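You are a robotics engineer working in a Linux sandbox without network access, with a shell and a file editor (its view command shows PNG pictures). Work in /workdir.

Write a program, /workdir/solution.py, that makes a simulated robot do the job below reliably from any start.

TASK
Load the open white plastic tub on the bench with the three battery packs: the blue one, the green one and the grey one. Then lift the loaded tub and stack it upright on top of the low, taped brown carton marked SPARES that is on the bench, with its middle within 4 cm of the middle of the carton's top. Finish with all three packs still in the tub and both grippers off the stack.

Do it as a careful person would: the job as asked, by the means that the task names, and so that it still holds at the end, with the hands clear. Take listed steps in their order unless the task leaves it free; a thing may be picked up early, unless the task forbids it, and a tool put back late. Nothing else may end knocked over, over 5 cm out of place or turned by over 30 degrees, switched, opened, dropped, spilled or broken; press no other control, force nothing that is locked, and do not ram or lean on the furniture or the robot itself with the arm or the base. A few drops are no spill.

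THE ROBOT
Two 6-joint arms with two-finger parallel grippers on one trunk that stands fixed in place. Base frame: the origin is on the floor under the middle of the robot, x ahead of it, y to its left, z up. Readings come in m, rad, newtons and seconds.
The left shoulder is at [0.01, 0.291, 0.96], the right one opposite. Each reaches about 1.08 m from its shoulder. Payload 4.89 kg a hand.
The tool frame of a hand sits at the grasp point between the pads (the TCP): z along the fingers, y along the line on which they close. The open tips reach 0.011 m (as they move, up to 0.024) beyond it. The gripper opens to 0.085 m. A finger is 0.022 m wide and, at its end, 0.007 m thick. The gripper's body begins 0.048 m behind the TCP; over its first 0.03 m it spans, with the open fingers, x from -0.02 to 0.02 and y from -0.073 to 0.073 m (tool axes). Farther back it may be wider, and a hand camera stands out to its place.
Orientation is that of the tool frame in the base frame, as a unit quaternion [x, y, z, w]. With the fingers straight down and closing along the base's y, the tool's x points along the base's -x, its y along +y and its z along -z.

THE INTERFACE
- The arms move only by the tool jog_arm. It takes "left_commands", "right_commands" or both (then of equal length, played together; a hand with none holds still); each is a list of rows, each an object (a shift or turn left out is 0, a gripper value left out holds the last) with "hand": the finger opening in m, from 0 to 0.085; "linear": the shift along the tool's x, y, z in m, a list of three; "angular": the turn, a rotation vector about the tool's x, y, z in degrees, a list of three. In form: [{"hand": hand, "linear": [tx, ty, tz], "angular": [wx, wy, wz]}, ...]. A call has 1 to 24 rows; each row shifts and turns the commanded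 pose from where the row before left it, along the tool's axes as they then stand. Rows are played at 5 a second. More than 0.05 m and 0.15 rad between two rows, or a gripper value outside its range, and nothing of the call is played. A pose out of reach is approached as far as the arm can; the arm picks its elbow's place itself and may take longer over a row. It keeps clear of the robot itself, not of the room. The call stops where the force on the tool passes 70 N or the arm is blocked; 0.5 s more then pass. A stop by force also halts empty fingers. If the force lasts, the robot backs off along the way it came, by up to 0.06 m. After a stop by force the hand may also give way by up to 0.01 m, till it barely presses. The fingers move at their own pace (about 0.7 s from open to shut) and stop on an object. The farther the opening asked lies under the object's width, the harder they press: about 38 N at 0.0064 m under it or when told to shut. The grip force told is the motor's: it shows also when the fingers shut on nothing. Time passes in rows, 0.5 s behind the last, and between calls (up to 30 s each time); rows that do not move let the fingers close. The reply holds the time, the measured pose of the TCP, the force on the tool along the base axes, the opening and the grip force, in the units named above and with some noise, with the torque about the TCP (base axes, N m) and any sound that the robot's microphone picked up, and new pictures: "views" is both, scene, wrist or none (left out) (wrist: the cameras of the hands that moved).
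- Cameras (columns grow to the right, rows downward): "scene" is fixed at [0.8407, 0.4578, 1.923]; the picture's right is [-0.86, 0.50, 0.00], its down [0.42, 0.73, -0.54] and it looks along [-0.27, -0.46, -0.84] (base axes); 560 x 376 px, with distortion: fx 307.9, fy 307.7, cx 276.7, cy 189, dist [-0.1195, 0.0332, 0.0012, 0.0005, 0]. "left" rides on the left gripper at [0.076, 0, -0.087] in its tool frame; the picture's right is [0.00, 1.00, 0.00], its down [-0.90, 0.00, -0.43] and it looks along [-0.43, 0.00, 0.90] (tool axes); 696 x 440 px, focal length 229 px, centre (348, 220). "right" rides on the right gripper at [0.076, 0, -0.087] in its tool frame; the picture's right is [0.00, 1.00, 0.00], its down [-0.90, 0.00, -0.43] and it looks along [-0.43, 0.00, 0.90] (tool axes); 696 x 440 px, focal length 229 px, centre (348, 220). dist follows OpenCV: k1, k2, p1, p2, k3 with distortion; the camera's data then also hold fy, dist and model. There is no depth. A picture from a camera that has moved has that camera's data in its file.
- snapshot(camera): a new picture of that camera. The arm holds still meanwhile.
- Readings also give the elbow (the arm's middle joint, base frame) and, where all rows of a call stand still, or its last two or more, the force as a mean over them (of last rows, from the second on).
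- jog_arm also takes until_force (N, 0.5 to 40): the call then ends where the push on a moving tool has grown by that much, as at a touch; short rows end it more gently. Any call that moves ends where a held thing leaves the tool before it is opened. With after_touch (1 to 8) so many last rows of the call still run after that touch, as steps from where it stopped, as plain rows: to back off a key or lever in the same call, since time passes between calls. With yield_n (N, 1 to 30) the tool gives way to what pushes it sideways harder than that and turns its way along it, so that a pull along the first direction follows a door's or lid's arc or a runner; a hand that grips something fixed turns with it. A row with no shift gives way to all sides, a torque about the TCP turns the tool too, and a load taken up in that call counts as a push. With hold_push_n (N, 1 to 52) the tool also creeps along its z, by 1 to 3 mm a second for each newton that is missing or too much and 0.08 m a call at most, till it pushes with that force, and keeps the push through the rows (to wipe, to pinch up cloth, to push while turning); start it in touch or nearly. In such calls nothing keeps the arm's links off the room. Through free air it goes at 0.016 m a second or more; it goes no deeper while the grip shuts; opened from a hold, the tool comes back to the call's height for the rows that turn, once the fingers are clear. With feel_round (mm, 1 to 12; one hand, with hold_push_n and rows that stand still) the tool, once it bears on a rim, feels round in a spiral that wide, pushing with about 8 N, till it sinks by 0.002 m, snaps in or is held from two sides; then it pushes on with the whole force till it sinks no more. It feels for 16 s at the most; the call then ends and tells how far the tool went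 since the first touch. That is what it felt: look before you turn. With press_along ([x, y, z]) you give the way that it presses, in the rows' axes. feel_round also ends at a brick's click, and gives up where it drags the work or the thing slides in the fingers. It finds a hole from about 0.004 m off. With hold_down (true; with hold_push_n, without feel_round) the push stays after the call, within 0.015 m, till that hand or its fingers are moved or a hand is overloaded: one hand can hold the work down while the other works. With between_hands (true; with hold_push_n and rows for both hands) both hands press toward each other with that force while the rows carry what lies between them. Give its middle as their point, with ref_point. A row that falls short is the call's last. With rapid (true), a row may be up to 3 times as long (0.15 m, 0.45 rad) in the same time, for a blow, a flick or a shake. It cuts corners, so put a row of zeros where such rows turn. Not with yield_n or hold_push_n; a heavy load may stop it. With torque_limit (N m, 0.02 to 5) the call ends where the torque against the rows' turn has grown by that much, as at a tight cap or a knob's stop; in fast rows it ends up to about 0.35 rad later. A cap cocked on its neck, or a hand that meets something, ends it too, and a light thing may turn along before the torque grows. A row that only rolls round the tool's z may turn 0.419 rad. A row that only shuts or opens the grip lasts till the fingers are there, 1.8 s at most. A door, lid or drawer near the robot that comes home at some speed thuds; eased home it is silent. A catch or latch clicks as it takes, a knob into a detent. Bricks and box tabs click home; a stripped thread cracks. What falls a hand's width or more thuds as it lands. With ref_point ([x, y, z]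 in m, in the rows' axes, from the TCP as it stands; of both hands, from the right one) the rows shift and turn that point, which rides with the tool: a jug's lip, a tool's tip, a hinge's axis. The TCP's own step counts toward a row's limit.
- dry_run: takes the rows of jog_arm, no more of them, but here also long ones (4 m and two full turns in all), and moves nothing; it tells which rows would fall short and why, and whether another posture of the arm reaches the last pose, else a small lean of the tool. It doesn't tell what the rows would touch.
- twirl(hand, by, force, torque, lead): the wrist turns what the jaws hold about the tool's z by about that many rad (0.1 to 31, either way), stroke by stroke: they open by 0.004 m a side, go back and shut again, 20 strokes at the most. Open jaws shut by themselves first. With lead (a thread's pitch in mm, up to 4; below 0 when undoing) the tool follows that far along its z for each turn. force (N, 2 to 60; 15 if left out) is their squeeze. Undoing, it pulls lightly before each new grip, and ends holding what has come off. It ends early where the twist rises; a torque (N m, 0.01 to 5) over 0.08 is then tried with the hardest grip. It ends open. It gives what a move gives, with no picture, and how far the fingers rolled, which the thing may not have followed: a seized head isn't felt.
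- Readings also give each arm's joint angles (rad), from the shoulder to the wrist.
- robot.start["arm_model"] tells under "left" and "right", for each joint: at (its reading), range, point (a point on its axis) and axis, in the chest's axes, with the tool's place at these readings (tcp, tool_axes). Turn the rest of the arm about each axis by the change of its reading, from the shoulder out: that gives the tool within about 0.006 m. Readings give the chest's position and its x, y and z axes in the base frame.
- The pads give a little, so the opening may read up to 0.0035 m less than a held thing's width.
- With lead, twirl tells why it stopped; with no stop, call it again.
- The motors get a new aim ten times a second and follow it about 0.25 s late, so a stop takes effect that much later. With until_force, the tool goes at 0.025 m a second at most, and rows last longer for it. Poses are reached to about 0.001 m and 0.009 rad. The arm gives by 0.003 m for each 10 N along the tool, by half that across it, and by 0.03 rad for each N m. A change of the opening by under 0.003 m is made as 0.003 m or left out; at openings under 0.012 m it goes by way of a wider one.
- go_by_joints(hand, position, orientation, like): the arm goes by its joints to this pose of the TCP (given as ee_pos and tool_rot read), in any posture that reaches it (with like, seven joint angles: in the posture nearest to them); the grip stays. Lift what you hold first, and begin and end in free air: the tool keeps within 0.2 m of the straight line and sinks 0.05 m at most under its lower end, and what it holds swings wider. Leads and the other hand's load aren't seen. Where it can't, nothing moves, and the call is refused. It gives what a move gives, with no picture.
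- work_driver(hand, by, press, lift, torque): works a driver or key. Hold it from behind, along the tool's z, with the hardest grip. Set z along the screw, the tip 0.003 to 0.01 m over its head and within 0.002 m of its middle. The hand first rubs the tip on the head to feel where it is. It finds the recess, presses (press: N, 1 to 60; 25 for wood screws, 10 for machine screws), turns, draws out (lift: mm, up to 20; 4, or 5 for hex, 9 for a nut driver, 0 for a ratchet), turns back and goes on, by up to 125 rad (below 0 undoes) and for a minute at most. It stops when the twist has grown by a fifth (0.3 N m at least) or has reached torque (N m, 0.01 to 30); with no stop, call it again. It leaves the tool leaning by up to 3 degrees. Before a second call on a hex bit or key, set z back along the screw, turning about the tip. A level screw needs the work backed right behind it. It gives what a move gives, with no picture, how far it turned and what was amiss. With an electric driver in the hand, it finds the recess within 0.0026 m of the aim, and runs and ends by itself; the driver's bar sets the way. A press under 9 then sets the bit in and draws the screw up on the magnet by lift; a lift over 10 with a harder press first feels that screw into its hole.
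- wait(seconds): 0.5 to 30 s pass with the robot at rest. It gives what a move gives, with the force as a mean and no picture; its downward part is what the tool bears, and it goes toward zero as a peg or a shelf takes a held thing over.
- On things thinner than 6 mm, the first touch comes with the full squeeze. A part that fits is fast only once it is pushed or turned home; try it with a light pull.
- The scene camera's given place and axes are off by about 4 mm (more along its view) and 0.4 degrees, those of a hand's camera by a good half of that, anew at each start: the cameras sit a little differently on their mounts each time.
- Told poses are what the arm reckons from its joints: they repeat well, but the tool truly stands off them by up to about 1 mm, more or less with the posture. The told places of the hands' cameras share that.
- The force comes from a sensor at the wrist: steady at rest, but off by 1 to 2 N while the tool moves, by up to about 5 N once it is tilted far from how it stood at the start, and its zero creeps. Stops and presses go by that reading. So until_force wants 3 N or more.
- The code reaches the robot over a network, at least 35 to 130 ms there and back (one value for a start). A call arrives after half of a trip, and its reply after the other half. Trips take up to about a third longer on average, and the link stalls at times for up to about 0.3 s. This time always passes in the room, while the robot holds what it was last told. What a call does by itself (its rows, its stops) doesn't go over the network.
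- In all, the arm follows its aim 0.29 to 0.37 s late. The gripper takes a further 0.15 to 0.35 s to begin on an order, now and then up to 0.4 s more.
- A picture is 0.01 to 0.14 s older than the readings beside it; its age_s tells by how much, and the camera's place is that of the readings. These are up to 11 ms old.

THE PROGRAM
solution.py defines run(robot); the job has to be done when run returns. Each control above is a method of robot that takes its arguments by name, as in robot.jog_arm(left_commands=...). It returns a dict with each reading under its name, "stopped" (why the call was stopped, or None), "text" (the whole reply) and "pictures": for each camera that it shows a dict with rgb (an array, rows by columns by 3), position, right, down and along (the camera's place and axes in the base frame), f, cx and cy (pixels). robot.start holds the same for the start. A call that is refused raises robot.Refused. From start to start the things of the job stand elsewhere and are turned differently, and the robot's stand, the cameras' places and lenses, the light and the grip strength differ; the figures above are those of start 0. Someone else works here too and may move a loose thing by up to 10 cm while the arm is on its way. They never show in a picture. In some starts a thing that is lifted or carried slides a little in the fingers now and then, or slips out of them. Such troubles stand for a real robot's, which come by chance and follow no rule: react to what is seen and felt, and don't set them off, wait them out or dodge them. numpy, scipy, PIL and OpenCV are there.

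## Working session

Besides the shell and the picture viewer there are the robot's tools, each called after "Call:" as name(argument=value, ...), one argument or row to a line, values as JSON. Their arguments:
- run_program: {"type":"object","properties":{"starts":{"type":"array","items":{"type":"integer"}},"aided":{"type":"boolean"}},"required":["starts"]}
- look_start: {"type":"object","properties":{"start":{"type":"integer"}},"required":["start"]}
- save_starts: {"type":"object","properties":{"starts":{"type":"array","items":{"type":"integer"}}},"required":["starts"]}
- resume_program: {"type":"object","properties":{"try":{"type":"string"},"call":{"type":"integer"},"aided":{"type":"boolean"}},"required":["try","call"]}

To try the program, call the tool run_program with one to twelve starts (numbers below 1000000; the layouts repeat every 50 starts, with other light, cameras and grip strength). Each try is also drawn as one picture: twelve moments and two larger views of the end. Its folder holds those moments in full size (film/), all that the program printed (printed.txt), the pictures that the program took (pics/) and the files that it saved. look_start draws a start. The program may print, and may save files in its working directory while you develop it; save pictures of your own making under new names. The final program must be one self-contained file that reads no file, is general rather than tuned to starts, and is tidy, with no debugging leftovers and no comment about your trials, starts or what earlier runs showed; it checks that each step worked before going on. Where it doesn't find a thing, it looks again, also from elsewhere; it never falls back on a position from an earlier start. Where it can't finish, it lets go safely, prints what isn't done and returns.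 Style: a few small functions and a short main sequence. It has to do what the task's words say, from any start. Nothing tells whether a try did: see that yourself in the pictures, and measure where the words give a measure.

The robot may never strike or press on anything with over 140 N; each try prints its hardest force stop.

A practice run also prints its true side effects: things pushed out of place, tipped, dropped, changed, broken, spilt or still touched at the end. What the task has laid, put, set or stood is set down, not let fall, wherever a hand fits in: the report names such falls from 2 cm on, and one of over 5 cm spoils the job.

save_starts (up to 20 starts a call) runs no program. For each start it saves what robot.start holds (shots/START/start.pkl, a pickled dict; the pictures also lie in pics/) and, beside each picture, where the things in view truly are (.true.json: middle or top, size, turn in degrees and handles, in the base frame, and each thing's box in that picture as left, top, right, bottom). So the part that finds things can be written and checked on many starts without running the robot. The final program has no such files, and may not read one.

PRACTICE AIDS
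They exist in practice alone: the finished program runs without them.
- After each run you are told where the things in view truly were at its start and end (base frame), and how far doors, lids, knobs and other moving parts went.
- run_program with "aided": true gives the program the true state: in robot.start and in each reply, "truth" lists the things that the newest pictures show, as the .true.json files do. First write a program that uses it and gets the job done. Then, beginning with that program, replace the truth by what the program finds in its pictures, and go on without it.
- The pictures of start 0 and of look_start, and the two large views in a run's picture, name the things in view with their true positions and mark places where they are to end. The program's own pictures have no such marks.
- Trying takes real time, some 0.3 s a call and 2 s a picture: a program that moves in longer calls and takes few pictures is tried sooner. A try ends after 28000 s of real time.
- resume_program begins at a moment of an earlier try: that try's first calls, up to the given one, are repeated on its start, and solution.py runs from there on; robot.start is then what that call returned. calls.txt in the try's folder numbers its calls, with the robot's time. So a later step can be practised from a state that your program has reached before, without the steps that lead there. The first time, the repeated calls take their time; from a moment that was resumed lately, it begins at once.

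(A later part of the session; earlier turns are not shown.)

View /tmp/m.png

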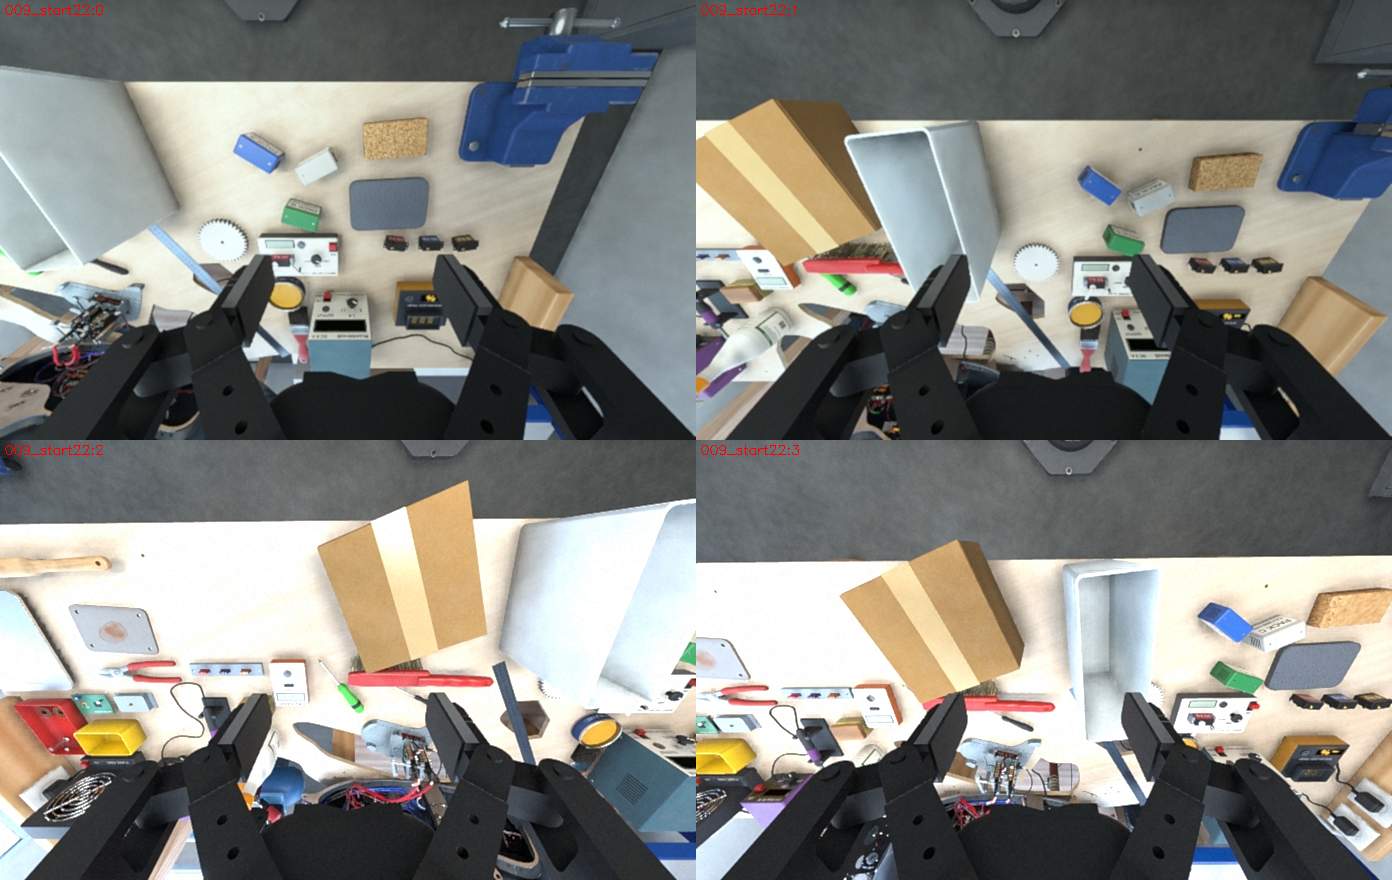

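```bash
cd /workdir; ls; ls dev runs; cat dev/mk.sh; cat dev/a_see.py
```

```text
dev
pics
runs
shots
solution.py
start0
summ.py
dev:
a_see.py
b_act.py
b_act_v1.py
col.py
dump.py
ev.py
ev1.py
ev2.py
ev3.py
ev4.py
ev5.py
evall.py
evplan.py
lib.py
mk.sh
mont.py
p1.py
p2.py
p3.py
p4.py
why.py
z_log.py

runs:
003_start0
004_start19
005_start19
006_start0
006_start1
006_start10
006_start11
006_start2
006_start3
006_start4
006_start5
006_start6
006_start7
006_start8
006_start9
007_start1
007_start19
008_start0
008_start1
008_start10
008_start11
008_start2
008_start3
008_start4
008_start5
008_start6
008_start7
008_start8
008_start9
009_start12
009_start13
009_start14
009_start15
009_start16
009_start17
009_start18
009_start19
009_start20
009_start21
009_start22
009_start23
cd /workdir; if [ "$1" = final ]; then cat dev/a_see.py dev/b_act.py > solution.py; else (cat dev/a_see.py dev/b_act.py; echo; echo "_TRACED = [n for n in ('survey','load_pack','move_tub','shift_plan','right_tub') if n in globals()]"; cat dev/z_log.py) > solution.py; fi; python3 -c "import ast;ast.parse(open('solution.py').read())"
import copy
import itertools
from contextlib import contextmanager
from dataclasses import dataclass, field, replace

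import cv2
import numpy as np
from scipy.spatial.transform import Rotation

BENCH = 0.90                                  # height of the bench top
PACK = (0.070, 0.036, 0.055)                  # length, width, height
TUB = (0.235, 0.090, 0.200)
CARTON = (0.200, 0.210, 0.110)
WALL = 0.003                                  # thickness of the tub's walls and floor
PACK_RESTS = (PACK, (0.070, 0.055, 0.036), (0.055, 0.036, 0.070))   # upright, flat, on end
ROUNDING = 0.0007                             # how far a pack's round edges draw its outline in
COLOURS = ("blue", "green", "grey")
AREA = (0.40, 1.05, -0.80, 0.70)              # x and y limits of the search
CELL = 0.004                                  # grid of the top-down maps


# ---------------------------------------------------------------- geometry

def turned(yaw):
    cos, sin = np.cos(yaw), np.sin(yaw)
    return np.array([[cos, -sin, 0], [sin, cos, 0], [0, 0, 1]])


def wrap(angle, period=2 * np.pi):
    return (angle + period / 2) % period - period / 2


def lattice(*axes):
    return np.array(list(itertools.product(*axes)), float)


@dataclass(frozen=True)
class Box:
    """An upright cuboid; yaw is the direction of its first side."""
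    x: float
    y: float
    foot: float
    yaw: float
    size: tuple

    @property
    def xy(self):
        return np.array([self.x, self.y])

    @property
    def along(self):
        return turned(self.yaw)[:2, 0]

    @property
    def across(self):
        return turned(self.yaw)[:2, 1]

    @property
    def top(self):
        return self.foot + self.size[2]

    def place(self, points):
        """Points given from the middle of the foot, in the base frame."""
        return np.asarray(points) @ turned(self.yaw).T + (self.x, self.y, self.foot)

    def hull(self, grow=0.0):
        length, width, height = self.size
        sides = np.array([-1, 1])
        return self.place(lattice(sides * (length / 2 + grow), sides * (width / 2 + grow),
                                  np.linspace(0, height + grow, 8)))

    def gap(self, points):
        """Level distance of points from the footprint, below zero inside it."""
        local = (np.asarray(points)[..., :2] - self.xy) @ turned(self.yaw)[:2, :2]
        out = np.abs(local) - np.array(self.size[:2]) / 2
        return np.linalg.norm(np.maximum(out, 0), axis=-1) + np.minimum(out.max(-1), 0)


def grid(area, z, cell):
    """Base-frame points of a level map: rows run along y, columns along x."""
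    x, y = np.meshgrid(np.arange(area[0], area[1], cell), np.arange(area[2], area[3], cell))
    return np.dstack([x, y, np.full_like(x, z)])


def around(thing, radius):
    return thing.x - radius, thing.x + radius, thing.y - radius, thing.y + radius


# ---------------------------------------------------------------- seeing

def edge_field(channels, faint=0.02, power=1.0):
    """Edge strength times the cosine and sine of twice the edge normal's angle."""
    gx = cv2.Scharr(channels, -1, 1, 0, scale=1 / 32)
    gy = cv2.Scharr(channels, -1, 0, 1, scale=1 / 32)
    xx, yy, xy = (gx * gx).sum(2), (gy * gy).sum(2), (gx * gy).sum(2)
    return np.dstack([xx - yy, 2 * xy]) / ((xx + yy + faint ** 2) ** power)[..., None]


def colour_channels(rgb):
    """Log brightness, warmth (red against blue) and greenness."""
    red, green, blue = np.moveaxis(np.log((rgb.astype(np.float32) + 8) / 263), 2, 0)
    return cv2.GaussianBlur(np.dstack([green, red - blue, green - (red + blue) / 2]), (0, 0), 0.8)


def colour_cast(rgb):
    """A camera's colour cast, taken from the pale wood that fills most of the picture."""
    light, warm, green = colour_channels(rgb).reshape(-1, 3).T
    pale = (light > -0.7) & (light < -0.08) & (abs(warm - 0.05) < 0.25) & (abs(green) < 0.08)
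    return np.float32([0, np.percentile(warm[pale], 60) - 0.16, np.median(green[pale])]) if pale.any() else 0


def colour_share(name, channels):
    """How well (0 to 1) each pixel has the named colour."""
    light, warm, green = np.moveaxis(channels, -1, 0)

    def over(value, edge, soft):
        return np.clip((value - edge) / soft + 0.5, 0, 1)

    if name == "blue":
        return over(-warm, 0.4, 0.2) * over(0.3, green, 0.2)
    if name == "green":
        return over(green, 0.2, 0.1) * over(warm, -0.8, 0.2)
    if name == "brown":
        return over(warm, 0.28, 0.1)
    if name == "wood":
        return over(warm, 0.09, 0.04) * over(0.3, warm, 0.1) * over(0.06, abs(green), 0.04) * over(light, -1, 0.2)
    return over(0.1, warm, 0.08) * over(warm, -0.3, 0.1) * over(0.1, abs(green), 0.1) * over(light, -1.2, 0.3)


class View:
    """A hand camera's picture, with the parts that the hand covers left out."""

    def __init__(self, picture, cast, covered):
        self.eye = np.array(picture["position"])
        self.axes = np.array([picture["right"], picture["down"], picture["along"]])
        self.focal, self.centre = picture["f"], np.array([picture["cx"], picture["cy"]]) - 0.5
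        self.channels = colour_channels(picture["rgb"]) - cast
        self.edges = edge_field(self.channels)
        self.crests = edge_field(self.channels, power=0.6)
        self.clear = 1 - self.silhouette(covered)

    def pixels(self, points):
        seen = (points - self.eye) @ self.axes.T
        return self.focal * seen[..., :2] / np.maximum(seen[..., 2:], 0.004) + self.centre

    def silhouette(self, hulls):
        mask = np.zeros(self.channels.shape[:2], np.float32)
        for hull in hulls:
            cv2.fillConvexPoly(mask, cv2.convexHull(self.pixels(hull).round().astype(np.int32)), 1.0)
        return mask

    def sample(self, image, points):
        """The image's values at a two-dimensional array of base-frame points."""
        return cv2.remap(image, self.pixels(points).astype(np.float32), None, cv2.INTER_LINEAR)

    def without(self, *boxes):
        """The same view with these things blanked out."""
        view = copy.copy(self)
        view.clear = self.clear * (1 - self.silhouette([box.hull(0.003) for box in boxes if box]))
        return view


def outline(box, eye):
    """Points and directions (in the box's own frame) along the edges that face the eye."""
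    local_eye = turned(box.yaw).T @ (eye - (box.x, box.y, box.foot + box.size[2] / 2))
    half = np.array(box.size) / 2 - (ROUNDING if box.size in PACK_RESTS else 0)
    points, directions = [], []
    for axis, first, second in itertools.product(range(3), (-1, 1), (-1, 1)):
        across = [k for k in range(3) if k != axis]
        signs = np.array([first, second])
        facing = local_eye[across] * signs - half[across]
        on_top = axis < 2 and second == 1
        if on_top or (facing.max() > 0.01 and facing.min() < 0):
            steps = np.linspace(-1, 1, 12 if on_top else 4) * (half[axis] - 0.007)
            for inset in (0, WALL) if on_top and box.size == TUB else (0,):
                edge = np.zeros((len(steps), 3))
                edge[:, axis], edge[:, across] = steps, signs * (half[across] - (inset, 0))
                points.append(edge + (0, 0, box.size[2] / 2))
                directions.append(np.tile(np.eye(3)[axis], (len(steps), 1)))
    return np.vstack(points), np.vstack(directions)


def edge_match(views, box, shifts, kind):
    """Mean edge response along the outline for each shift (x, y, z, yaw), and the share in sight."""
    total, count, share = 0.0, 1e-6, 0.0
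    turns = Rotation.from_euler("z", box.yaw + shifts[:, 3:]).as_matrix()
    for view in views:
        local, directions = outline(box, view.eye)
        points = box.place(local)
        weight = view.sample(view.clear, points[None])[0]
        along = view.pixels(box.place(local + 0.001 * directions)) - view.pixels(points)
        angle = 2 * np.arctan2(along[:, 1], along[:, 0])
        normal = -np.stack([np.cos(angle), np.sin(angle)], 1) * weight[:, None]
        moved = local @ turns.transpose(0, 2, 1) + (shifts[:, None, :3] + (box.x, box.y, box.foot))
        total = total + (view.sample(getattr(view, kind), moved) * normal).sum((1, 2))
        count, share = count + weight.sum(), share + weight.mean()
    return total / count, share


def refine(views, box):
    """Fit the box's outline to the pictures by a pattern search."""
    pattern = lattice(*[(0, -1, 1)] * 4) * (1, 1, 1.5, 2 / box.size[0])
    for step in np.repeat((0.002, 0.001, 0.0005, 0.00025), 3):
        match, _ = edge_match(views, box, pattern * step, "crests")
        dx, dy, dz, dyaw = pattern[np.argmax(match)] * step
        box = Box(box.x + dx, box.y + dy, box.foot + dz, box.yaw + dyaw, box.size)
    return box


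def colour_match(views, box, colour):
    """The colour's mean share inside the box's silhouette, and in a ring round it."""
    inside, ring = [np.zeros(1)], [np.zeros(1)]
    for view in views:
        core, near, far = (view.silhouette([box.hull(grow)]) * view.clear > 0 for grow in (-0.002, 0.004, 0.012))
        inside.append(colour_share(colour, view.channels[core]))
        ring.append(colour_share(colour, view.channels[far & ~near]))
    return np.concatenate(inside).mean(), np.concatenate(ring).mean()


def strip(length, width, offset, yaw, radius):
    """Averaging kernel over a rectangle that lies `offset` to the side of the middle (all in cells)."""
    y, x = np.mgrid[-radius:radius + 1, -radius:radius + 1]
    along, across = x * np.cos(yaw) + y * np.sin(yaw), y * np.cos(yaw) - x * np.sin(yaw) - offset
    kernel = (abs(along) < length / 2) * np.clip(width / 2 - abs(across) + 0.5, 0, 1)
    return (kernel / kernel.sum()).astype(np.float32)


def candidates(views, size, foot, colour, area, count=6):
    """The places where a top face of this size and colour shows best in the rectified views."""
    cell = 0.0025 if size in PACK_RESTS else CELL
    points = grid(area, foot + size[2], cell)
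    edges, tint, weight = 0.0, 0.0, 0.3
    for view in views:
        clear = cv2.erode(view.sample(view.clear, points), np.ones((3, 3)))
        channels = view.sample(view.channels, points)
        edges = edges + edge_field(channels, faint=0.06) * clear[..., None]
        tint, weight = tint + colour_share(colour, channels) * clear, weight + clear
    edges, tint = edges / weight[..., None], tint / weight
    length, width = size[0] / cell, size[1] / cell
    radius = int(np.hypot(length, width) / 2) + 2

    def mean(image, *rectangle):
        return cv2.filter2D(image, -1, strip(*rectangle, radius), borderType=cv2.BORDER_CONSTANT)

    best, best_yaw = np.full(tint.shape, -9.0), np.zeros(tint.shape)
    for yaw in np.linspace(0, np.pi, radius + 6, endpoint=False):
        ends = edges @ np.float32([np.cos(2 * yaw), np.sin(2 * yaw)])
        sides = [mean(-ends, length - 3, 2, side * width / 2, yaw) for side in (-1, 1)]
        sides += [mean(ends, width - 3, 2, side * length / 2, yaw + np.pi / 2) for side in (-1, 1)]
        score = np.mean(sides, 0) + 0.5 * np.min(sides, 0) + mean(tint, length, width, 0, yaw)
        best_yaw[score > best] = yaw
        best = np.maximum(best, score)
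    peaks = np.argwhere(best == cv2.dilate(best, np.ones((7, 7))))
    peaks = peaks[np.argsort(-best[tuple(peaks.T)])[:count]]
    return [Box(*points[row, col, :2], foot, best_yaw[row, col], size) for row, col in peaks]


def quality(views, box, colour):
    """High where the outline lies on edges and the colour fills it and stops there."""
    match, _ = edge_match(views, box, np.zeros((1, 4)), "edges")
    inside, ring = colour_match(views, box, colour)
    return match[0] * min(1, inside / 0.5) - 0.4 * ring


def ranked(views, colour, sizes, foot, area, guess=None):
    fits = [refine(views, box) for size in sizes for box in candidates(views, size, foot, colour, area)]
    scored = [(quality(views, box, colour), box) for box in fits]
    if guess:
        box = refine(views, guess)
        scored.append((quality(views, box, colour) + 0.1, box))
    return sorted(scored, key=lambda fit: -fit[0])


def find(views, colour, sizes, foot, area=AREA, guess=None, least=0.5):
    """The best fitting box of one of these sizes, or None. The place where it is expected is favoured."""
    score, box = ranked(views, colour, sizes, foot, area, guess)[0]
    yaw = guess.yaw + wrap(box.yaw - guess.yaw, np.pi) if guess else box.yaw
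    return replace(box, foot=foot, yaw=yaw) if score >= least else None


def bare_bench(views):
    """Map over AREA of where some view shows bare wood at the bench's height."""
    points = grid(AREA, BENCH, CELL)
    wood = [colour_share("wood", view.sample(view.channels, points)) * view.sample(view.clear, points)
            for view in views]
    return cv2.medianBlur((np.max(wood, 0) > 0.5).astype(np.uint8), 5) > 0


def hand_hulls(position, axes, opening):
    """Convex pieces that enclose the fingers and the front of the gripper's body."""
    half, tip = opening / 2, 0.025 - 1.8 * opening ** 2
    pieces = [lattice((-0.018, 0.018), (-0.04, 0.04), (-0.048, -0.085))]
    for side in (-1, 1):
        pad = lattice((-0.013, 0.013), (half - 0.002, half + 0.015), (tip - 0.045, tip + 0.002))
        links = np.vstack([lattice((-0.015, 0.015), (half - 0.002, half + 0.035), (tip - 0.042,)),
                           lattice((-0.021, 0.021), (0.008, 0.072), (-0.075,))])
        pieces += [pad * (1, side, 1), links * (1, side, 1)]
    return [piece @ axes.T + position for piece in pieces]
```

```bash
cd /workdir; cat dev/b_act.py; cat dev/z_log.py
```

```text
# ---------------------------------------------------------------- moving

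STRETCH = 0.81                                # farthest use of upper arm and forearm
HIGH = 1.26                                   # tool height for travel and for looking round
PACK_GRIP = 0.004                             # tool height over a pack's top when gripping it
WALL_GRIP = 0.025                             # tool depth under the rim when gripping the tub
DEEPEST = 0.081                               # tool depth at which the camera mount nears the rim
SLOTS = (0.0, -0.043, 0.043)                  # the packs' places along the tub
FULL_WEIGHT = 0.0                            # newtons: between the tub with two packs and with three


class Setback(Exception):
    """A step did not work out, so the bench has to be looked over again."""


def tool_axes(yaw):
    """Fingers down, with the camera looking along yaw."""
    return turned(yaw) @ np.diag([-1.0, 1, -1])


class Arm:
    def __init__(self, robot, side):
        self.robot, self.side, self.cast = robot, side, None
        self.base = np.add(robot.start["chest position"], robot.start["arm_model"][side]["point"][0])
        self.outward = np.sign(self.base[1])
        self.read(robot.start)

    def read(self, reply):
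        self.position = np.array(reply[self.side + "_ee_pos"])
        self.axes = Rotation.from_quat(reply[self.side + "_tool_rot"]).as_matrix()
        self.yaw = np.arctan2(-self.axes[1, 0], -self.axes[0, 0])
        self.opening = reply[self.side + "_opening"]
        self.load = -reply[self.side + "_force"][2]

    def spare_reach(self, xy, z):
        """How much farther out the arm could hold the downward tool at this height."""
        level = np.sqrt(STRETCH ** 2 - (z + 0.242 - self.base[2]) ** 2)
        return np.hypot(level + 0.1, 0.133) - np.linalg.norm(xy - self.base[:2])

    def nearest(self, xy, z):
        """The point itself, or the nearest one in reach at its height."""
        inward = self.base[:2] - xy
        return np.append(xy + inward / np.linalg.norm(inward) * max(0, -self.spare_reach(xy, z)), z)

    def roll(self, xy, yaw):
        """The last joint's angle for this yaw of the tool."""
        dx, dy = xy - self.base[:2]
        return wrap(yaw - np.arctan2(dy, dx) - self.outward * np.arcsin(0.133 / np.hypot(dx, dy)))

    def rows(self, xy, z, yaw, speed):
        """A straight way to the pose, bent inward where it would leave the arm's reach."""
        rolled = self.roll(xy, yaw) - self.roll(self.position[:2], self.yaw)
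        turn, shift = rolled + wrap(yaw - self.yaw - rolled), np.append(xy, z) - self.position
        count = int(max(np.linalg.norm(shift) * 5 / speed, abs(turn) / 0.13)) + 1
        rows, point, axes = [], self.position, self.axes
        for part in np.linspace(0, 1, count + 1)[1:]:
            aim = self.position + part * shift
            next_point, next_axes = self.nearest(aim[:2], aim[2]), tool_axes(self.yaw + part * turn)
            rows.append({"linear": (axes.T @ (next_point - point)).tolist(),
                         "angular": Rotation.from_matrix(axes.T @ next_axes).as_rotvec(degrees=True).tolist()})
            point, axes = next_point, next_axes
        return rows

    def play(self, rows, **options):
        """Play the rows; tells why they were stopped, if they were."""
        for first in range(0, len(rows), 24):
            try:
                reply = self.robot.jog_arm(**{self.side + "_commands": rows[first:first + 24]}, **options)
            except self.robot.Refused as refusal:
                raise Setback(f"a move was refused: {refusal}") from refusal
            self.read(reply)
            if reply["stopped"]:
                return reply["stopped"]
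        return None

    def go(self, xy, z, yaw, speed=0.15):
        """Move through free air."""
        stopped = self.play(self.rows(xy, z, yaw, speed))
        if stopped:
            raise Setback(stopped)

    def feel(self, xy, z, yaw):
        """Move slowly, ending at a touch; tells how far above the goal the tool stays."""
        self.play(self.rows(xy, z, yaw, 0.05), until_force=5)
        return self.position[2] - z

    def rise(self, z):
        if z > self.position[2] + 0.002:
            self.go(self.position[:2], z, self.yaw, speed=0.1)

    def grip(self, opening):
        self.play([{"hand": float(np.clip(opening, 0, 0.085))}])

    def holds(self):
        """Whether the shut fingers have anything between them."""
        self.grip(0)
        return self.opening > WALL / 2

    def look(self):
        picture = self.robot.snapshot(camera=self.side)["pictures"][self.side]
        if self.cast is None:
            self.cast = colour_cast(picture["rgb"])
        return View(picture, self.cast, hand_hulls(self.position, self.axes, self.opening))

    def park(self):
        spot = np.array([0.45, 0.55 * self.outward])
        if np.linalg.norm(self.position[:2] - spot) > 0.01:
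            self.rise(HIGH)
            self.go(spot, HIGH, 0, speed=0.2)


def park(arms, but=None):
    for arm in arms:
        if arm is not but:
            arm.park()


# ---------------------------------------------------------------- planning

@dataclass
class Scene:
    tub: Box = None
    carton: Box = None
    bare: np.ndarray = None                           # map of the bare bench
    loose: dict = field(default_factory=dict)         # packs on the bench, by colour
    loaded: list = field(default_factory=list)        # colours of the packs let go in the tub
    mistaken: list = field(default_factory=list)      # what proved from nearby not to be a pack


def span(pack, yaw):
    """The pack's width between fingers that stand at this yaw."""
    return pack.size[1] if abs(np.cos(yaw - pack.yaw)) > 0.7 else pack.size[0]


def hand_points(opening):
    """Points on the underside of the hand, in the tool frame."""
    fingers = lattice((-0.011, 0.011), np.array([-1, 1]) * (opening / 2 + 0.008), (0.022,))
    links = lattice((-0.018, 0.018), np.linspace(-0.073, 0.073, 5), (-0.018,))
    mount = lattice((-0.055, 0.04, 0.097), (-0.016, 0.016), (-0.083,))
    body = lattice((-0.036, 0.036), (-0.03, 0.03), (-0.1,))
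    return np.vstack([fingers, links, mount, body])


def clearance(arm, pack, yaw, obstacles):
    """The least room round the hand on its way down to the pack."""
    hand = hand_points(span(pack, yaw) + 0.016) @ tool_axes(yaw).T
    points = np.vstack([hand + arm.nearest(pack.xy, pack.top + up) for up in (PACK_GRIP, 0.08, 0.16)])
    return min(np.where(points[:, 2] < thing.top + 0.008, thing.gap(points), 1).min()
               + (0.01 if thing.size in PACK_RESTS else 0) for thing in obstacles)


def carry_height(pack, tub):
    """Tool height at which a held pack passes well over the tub's rim."""
    return tub.top + pack.size[2] + PACK_GRIP + 0.025


def pack_plans(arms, scene, tub, margin=0.0):
    """For each pack that can be loaded with the tub there: the merit, the arm and its yaw."""
    plans = {}
    for (colour, pack), arm in itertools.product(scene.loose.items(), arms):
        if min(arm.spare_reach(pack.xy, pack.top + 0.02),
               arm.spare_reach(tub.xy, carry_height(pack, tub)) - 0.005 - margin) < 0:
            continue
        obstacles = [tub, scene.carton] + [other for other in scene.loose.values() if other is not pack]
        for yaw in pack.yaw + np.arange(4) * np.pi / 2:
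            roll, room = abs(arm.roll(pack.xy, yaw)), clearance(arm, pack, yaw, obstacles)
            merit = min(room, 0.04) - 0.002 * roll - 2 * span(pack, yaw)
            if roll < 2.9 and room > 0.012 + margin and merit > plans.get(colour, [-1])[0]:
                plans[colour] = merit, arm, yaw
    return plans


def wall_point(tub, wall):
    """The middle of the long wall on this side (+1 or -1)."""
    return tub.xy + wall * tub.across * (TUB[1] - WALL) / 2


def tub_plan(arms, tub, goals):
    """The best way to take the tub to one of these goals: arm, wall, tool yaw and goal; or None."""
    plans = []
    for arm, wall, flip, goal in itertools.product(arms, (-1, 1), (0, np.pi), goals):
        spare = min(arm.spare_reach(wall_point(box, wall), box.top + 0.035) for box in (tub, goal))
        roll = max(abs(arm.roll(wall_point(box, wall), box.yaw + flip)) for box in (tub, goal))
        if spare > 0 and roll < 2.6:
            merit = min(spare, 0.03) - 0.002 * roll - 0.01 * abs(goal.yaw - tub.yaw)
            plans.append((merit, arm, wall, tub.yaw + flip, goal))
    return max(plans, key=lambda plan: plan[0])[1:] if plans else None


def stack_plan(arms, tub, carton):
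    goals = [Box(carton.x, carton.y, carton.top, tub.yaw + turn, TUB) for turn in np.radians(range(-90, 91, 30))]
    return tub_plan(arms, tub, goals)


def shift_plan(arms, scene):
    """A plan that takes the tub over bare bench to the nearest place from which the job can go on."""
    tub, cells = scene.tub, grid(AREA, BENCH, CELL)
    unused = np.all([thing.gap(cells) > 0.008 for thing in (scene.carton, *scene.loose.values())], axis=0)
    to_stand = unused & (scene.bare | (tub.gap(cells) < 0.012))
    to_pass = to_stand.copy()
    to_pass[:, :np.argmax(scene.bare.sum(0) > 25) + 3] = True
    to_pass &= unused
    sole = lattice(np.linspace(-0.5, 0.5, 17), np.linspace(-0.5, 0.5, 7), (0,)) * TUB

    def shifted(move):
        return replace(tub, x=tub.x + move[0], y=tub.y + move[1], yaw=tub.yaw + move[2])

    def fits(move, free):
        columns, rows = ((shifted(move).place(sole)[:, :2] - AREA[::2]) / CELL).round().astype(int).T
        return free[rows.clip(0, free.shape[0] - 1), columns.clip(0, free.shape[1] - 1)].all()

    def use(box):
        """The share of what is due that can be done with the tub there."""
        if scene.loose:
            return len(pack_plans(arms, scene, box, margin=0.012)) / len(scene.loose)
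        return stack_plan(arms, replace(box, foot=BENCH + 0.02), scene.carton) is not None

    moves = lattice(np.arange(-0.21, 0.22, 0.015), np.arange(-0.3, 0.31, 0.015), np.radians(range(-90, 91, 15)))
    best, most = None, 0
    for move in moves[np.argsort(np.linalg.norm(moves * (1, 1, 0.08), axis=1))]:
        if most < 1 and fits(move, to_stand) and all(fits(move * part, to_pass) for part in (0.2, 0.4, 0.6, 0.8)):
            share = use(shifted(move))
            plan = share > most and tub_plan(arms, tub, [shifted(move)])
            if plan:
                best, most = plan, share
    return best


# ---------------------------------------------------------------- looking

def look_round(arms, thorough):
    """Pictures of the bench with one arm after the other, from more sides if thorough."""
    spots = [(0.67, 0.38, 0), (0.61, 0.12, 0), (0.70, 0.22, np.pi / 2), (0.72, 0.3, -2.0)]
    views = []
    for arm in arms:
        park(arms, but=arm)
        arm.rise(HIGH)
        arm.grip(0.085)
        for x, y, yaw in spots[:4 if thorough else 2]:
            arm.go(np.array([x, y * arm.outward]), HIGH, yaw * arm.outward, speed=0.2)
            views.append(arm.look())
    return views


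def survey(arms, scene, thorough):
    """Find the tub, the carton and the packs that are not loaded yet."""
    views = look_round(arms, thorough)
    for foot in (BENCH, BENCH + CARTON[2]):
        tub = find(views, "white", [TUB], foot, guess=scene.tub and replace(scene.tub, foot=foot), least=0.45)
        if tub:
            break
    views = [view.without(tub) for view in views]
    carton = find(views, "brown", [CARTON], BENCH, guess=scene.carton)
    if not (tub and carton):
        raise Setback("the upright tub or the carton is not to be seen")
    scene.tub, scene.carton, scene.loose = tub, carton, {}
    views = [view.without(carton) for view in views]
    for colour in COLOURS:
        pack = colour not in scene.loaded and find(
            [view.without(*scene.mistaken) for view in views], colour, PACK_RESTS, BENCH)
        if pack and any(arm.spare_reach(pack.xy, pack.top + 0.02) > 0 for arm in arms):
            scene.loose[colour] = pack
            views = [view.without(pack) for view in views]
    scene.bare = bare_bench(views)


def confirm(view, thing, colour, slack=0.02):
    """The thing's place as this close view shows it; None if it doesn't show near its place."""
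    area = around(thing, max(thing.size[:2]) / 2 + 0.12)
    seen = find([view], colour, [thing.size], thing.foot, area, guess=thing, least=0.6)
    if seen and (np.linalg.norm(seen.xy - thing.xy) > slack or abs(seen.yaw - thing.yaw) > 0.2):
        raise Setback(f"the {colour} thing has moved")
    return seen


def expect(outcome, trouble):
    if not outcome:
        raise Setback(trouble)
    return outcome


# ---------------------------------------------------------------- the job

@contextmanager
def lifted(arm, name, width, height):
    """Grip and lift a thing, giving its weight. It is let go at the end, after a setback where it was taken."""
    spot, yaw, unloaded = arm.position, arm.yaw, arm.load
    try:
        expect(arm.holds() and abs(arm.opening - width) < 0.005, f"the {name} is not in the fingers")
        arm.rise(height)
        yield arm.load - unloaded
    except Setback:
        if np.linalg.norm(arm.position - spot) > 0.01 and arm.holds():
            arm.rise(height)
            arm.go(spot[:2], height, yaw, speed=0.1)
            arm.feel(spot[:2], spot[2] - 0.003, yaw)
        arm.grip(max(width + 0.01, 0.035))
        raise
    arm.grip(max(width + 0.01, 0.035))


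def reach_pack(arm, scene, colour, yaw):
    """Bring the open fingers round the pack, checking its place on the way."""
    pack = scene.loose[colour]
    offset = yaw - pack.yaw
    arm.rise(scene.tub.top + 0.06)
    arm.grip(span(pack, yaw) + 0.016)
    arm.go(pack.xy, scene.tub.top + 0.06, yaw, speed=0.2)
    pack = confirm(arm.look().without(scene.tub), pack, colour)
    if not pack:
        scene.mistaken.append(scene.loose[colour])
    expect(pack, f"that was not the {colour} pack")
    expect(arm.feel(pack.xy, pack.top + 0.045, pack.yaw + offset) < 0.004, "something is in the way of the hand")
    pack = expect(confirm(arm.look().without(scene.tub), pack, colour, slack=0.012), f"the {colour} pack is gone")
    arm.go(pack.xy, pack.top + 0.035, pack.yaw + offset)
    expect(arm.feel(pack.xy, pack.top + PACK_GRIP, pack.yaw + offset) < 0.004, "the fingers do not get round the pack")
    return pack


def load_pack(arm, scene, colour, yaw):
    """Take the pack, lower it crosswise into the tub as far as the hand fits, and let it go."""
    pack, tub = reach_pack(arm, scene, colour, yaw), scene.tub
    height = carry_height(pack, tub)
    cross = min((-np.pi / 2, np.pi / 2), key=lambda turn: abs(arm.roll(tub.xy, tub.yaw + turn)))
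    with lifted(arm, f"{colour} pack", span(pack, yaw), height):
        arm.go(tub.xy, height, tub.yaw + cross)
        held = Box(*arm.position[:2], height - PACK_GRIP - pack.size[2], arm.yaw + pack.yaw - yaw, pack.size)
        tub = expect(confirm(arm.look().without(held), tub, "white"), "the tub is gone")
        arm.go(tub.xy, height, tub.yaw + cross)
        short = arm.feel(tub.xy + tub.along * SLOTS[len(scene.loaded)], tub.top - DEEPEST, tub.yaw + cross)
        expect(short < 0.04 and arm.holds(), f"the {colour} pack did not go down into the tub")
    scene.tub = tub
    scene.loaded.append(colour)
    del scene.loose[colour]
    arm.rise(tub.top + 0.06)


def move_tub(arms, scene, plan):
    """Carry the tub by a long wall and set it down at the plan's goal."""
    arm, wall, yaw, goal = expect(plan, "no arm can take the tub to where it is needed")
    offset, stacking = yaw - scene.tub.yaw, goal.foot > BENCH
    park(arms, but=arm)
    arm.rise(HIGH)
    arm.grip(0.04)
    arm.go(wall_point(scene.tub, wall), HIGH, yaw, speed=0.2)
    tub = expect(confirm(arm.look(), scene.tub, "white"), "the tub is gone")
    arm.go(wall_point(tub, wall), tub.top + 0.035, tub.yaw + offset)
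    expect(arm.feel(wall_point(tub, wall), tub.top - WALL_GRIP, tub.yaw + offset) < 0.004,
           "the fingers do not get round the tub's wall")
    xy, z, yaw = wall_point(goal, wall), goal.top - WALL_GRIP, goal.yaw + offset
    clear = 0.04 if stacking else 0.025
    with lifted(arm, "tub's wall", WALL, z + clear) as weight:
        expect(weight > FULL_WEIGHT or not stacking, "a pack is missing from the tub")
        arm.go(xy, z + clear, yaw, speed=0.1)
        if stacking:
            view = arm.look().without(replace(goal, foot=goal.foot + clear))
            inside, ring = colour_match([view], scene.carton, "brown")
            expect(inside - ring > 0.25, "the carton is not under the tub")
        expect(arm.feel(xy, z - 0.012, yaw) > 0.003, "the tub did not come to stand")
    scene.tub = goal
    arm.rise(goal.top + 0.05)


def load_tub(arms, scene):
    """Load the packs that can be, after moving the tub nearer if none can."""
    if not pack_plans(arms, scene, scene.tub):
        move_tub(arms, scene, shift_plan(arms, scene))
    while plans := pack_plans(arms, scene, scene.tub):
        colour = max(plans, key=lambda colour: plans[colour][0])
        _, arm, yaw = plans[colour]
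        park(arms, but=arm)
        load_pack(arm, scene, colour, yaw)


def run(robot):
    arms, scene, trouble = [Arm(robot, "left"), Arm(robot, "right")], Scene(), None
    for _ in range(14):
        try:
            survey(arms, scene, thorough=trouble is not None)
            trouble = None
            if scene.loose:
                load_tub(arms, scene)
            elif scene.tub.foot == BENCH or np.linalg.norm(scene.tub.xy - scene.carton.xy) > 0.025:
                move_tub(arms, scene, stack_plan(arms, scene.tub, scene.carton) or shift_plan(arms, scene))
            else:
                print("Done: the loaded tub stands on the carton.")
                return
        except Setback as setback:
            trouble = setback
            print("Setback:", setback)
    print("Not done:", trouble)


# ---------------------------------------------------------------- development log
import pickle, sys, time, os
_LOG, _T, _OUT = [], {}, open('dev.txt', 'w')
def _p(*a):
    print(*a, file=_OUT, flush=True)
def _b(b):
    return 'None' if b is None else '(%.4f %.4f f%.4f y%.1f h%.3f)' % (b.x, b.y, b.foot, np.degrees(wrap(b.yaw, np.pi)), b.size[2])
def _tr(reply):
    return [t for t in reply.get('truth', []) if t['name'] in ('battery pack', 'storage tub', 'cardboard box')]
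class _Spy:
    def __init__(s, robot): s.r, s.start, s.Refused, s.t, s.seen = robot, robot.start, robot.Refused, 0, set()
    def __getattr__(s, name):
        def call(**kw):
            r = getattr(s.r, name)(**kw); s.last = r; s.t = r.get('t', s.t)
            extra = [l for l in r['text'].split('\n') if not l.startswith(('left', 'right', 'chest', 't:', 'taken'))]
            if extra: _p('%6.1f' % s.t, name, extra)
            for side in ('left', 'right'):
                if side + '_commands' in kw and r[side + '_opening'] < 0.06 and r[side + '_ee_pos'][2] < 1.245: _p('%6.1f' % s.t, '   at', side[0], r[side + '_ee_pos'], r[side + '_opening'], 'F', r[side + '_force'], 'M', r[side + '_moment'])
            for t in _tr(r):
                k = (t['name'], tuple(t['centre']), t['yaw'], t['tilt'])
                if k not in s.seen: s.seen.add(k); _p('%6.1f' % s.t, '   TRUTH', t['name'][-4:], t['centre'], t['yaw'], 'tilt', t['tilt'], t['foot_top_z'])
            return r
        return call
_look = Arm.look
def _look2(self):
    v = _look(self); r = self.robot.last; p = dict(r['pictures'][self.side]); p['rgb'] = cv2.imencode('.png', p['rgb'])[1]
    tag = sys._getframe(1).f_code.co_name
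    _LOG.append(dict(tag=tag, cam=self.side, pic=p, truth=_tr(r), opening=self.opening, tcp=self.position, rot=Rotation.from_matrix(self.axes).as_quat(), cast=self.cast, t=self.robot.t))
    if tag != 'look_round': _p('%6.1f' % self.robot.t, 'look', len(_LOG) - 1, tag, self.side, self.position, 'yaw %.1f' % np.degrees(self.yaw), self.opening)
    return v
Arm.look = _look2
_ranked = ranked
def ranked(views, colour, sizes, foot, area, guess=None):
    R = _ranked(views, colour, sizes, foot, area, guess); b = R[0][1]
    o = [s for s, x in R if np.linalg.norm(x.xy - b.xy) > 0.02]
    _p('       find', sys._getframe(2).f_code.co_name, colour, '%.2f' % R[0][0], 'other %.2f' % (o[0] if o else -1), _b(b)); return R
def _trace(name):
    f = globals()[name]
    def g(*a, **k):
        _p('>>', name, [x.side if isinstance(x, Arm) else _b(x) if isinstance(x, Box) else x for x in a if isinstance(x, (Arm, Box, str))])
        try: return f(*a, **k)
        except Setback as e: _p('!! SETBACK', name, e); raise
    globals()[name] = g
for _n in _TRACED: _trace(_n)
_run = run
def run(robot):
    try: _run(_Spy(robot))
    finally: pickle.dump(dict(log=_LOG, truth=_tr(robot.start)), open('log.pkl', 'wb'))
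```

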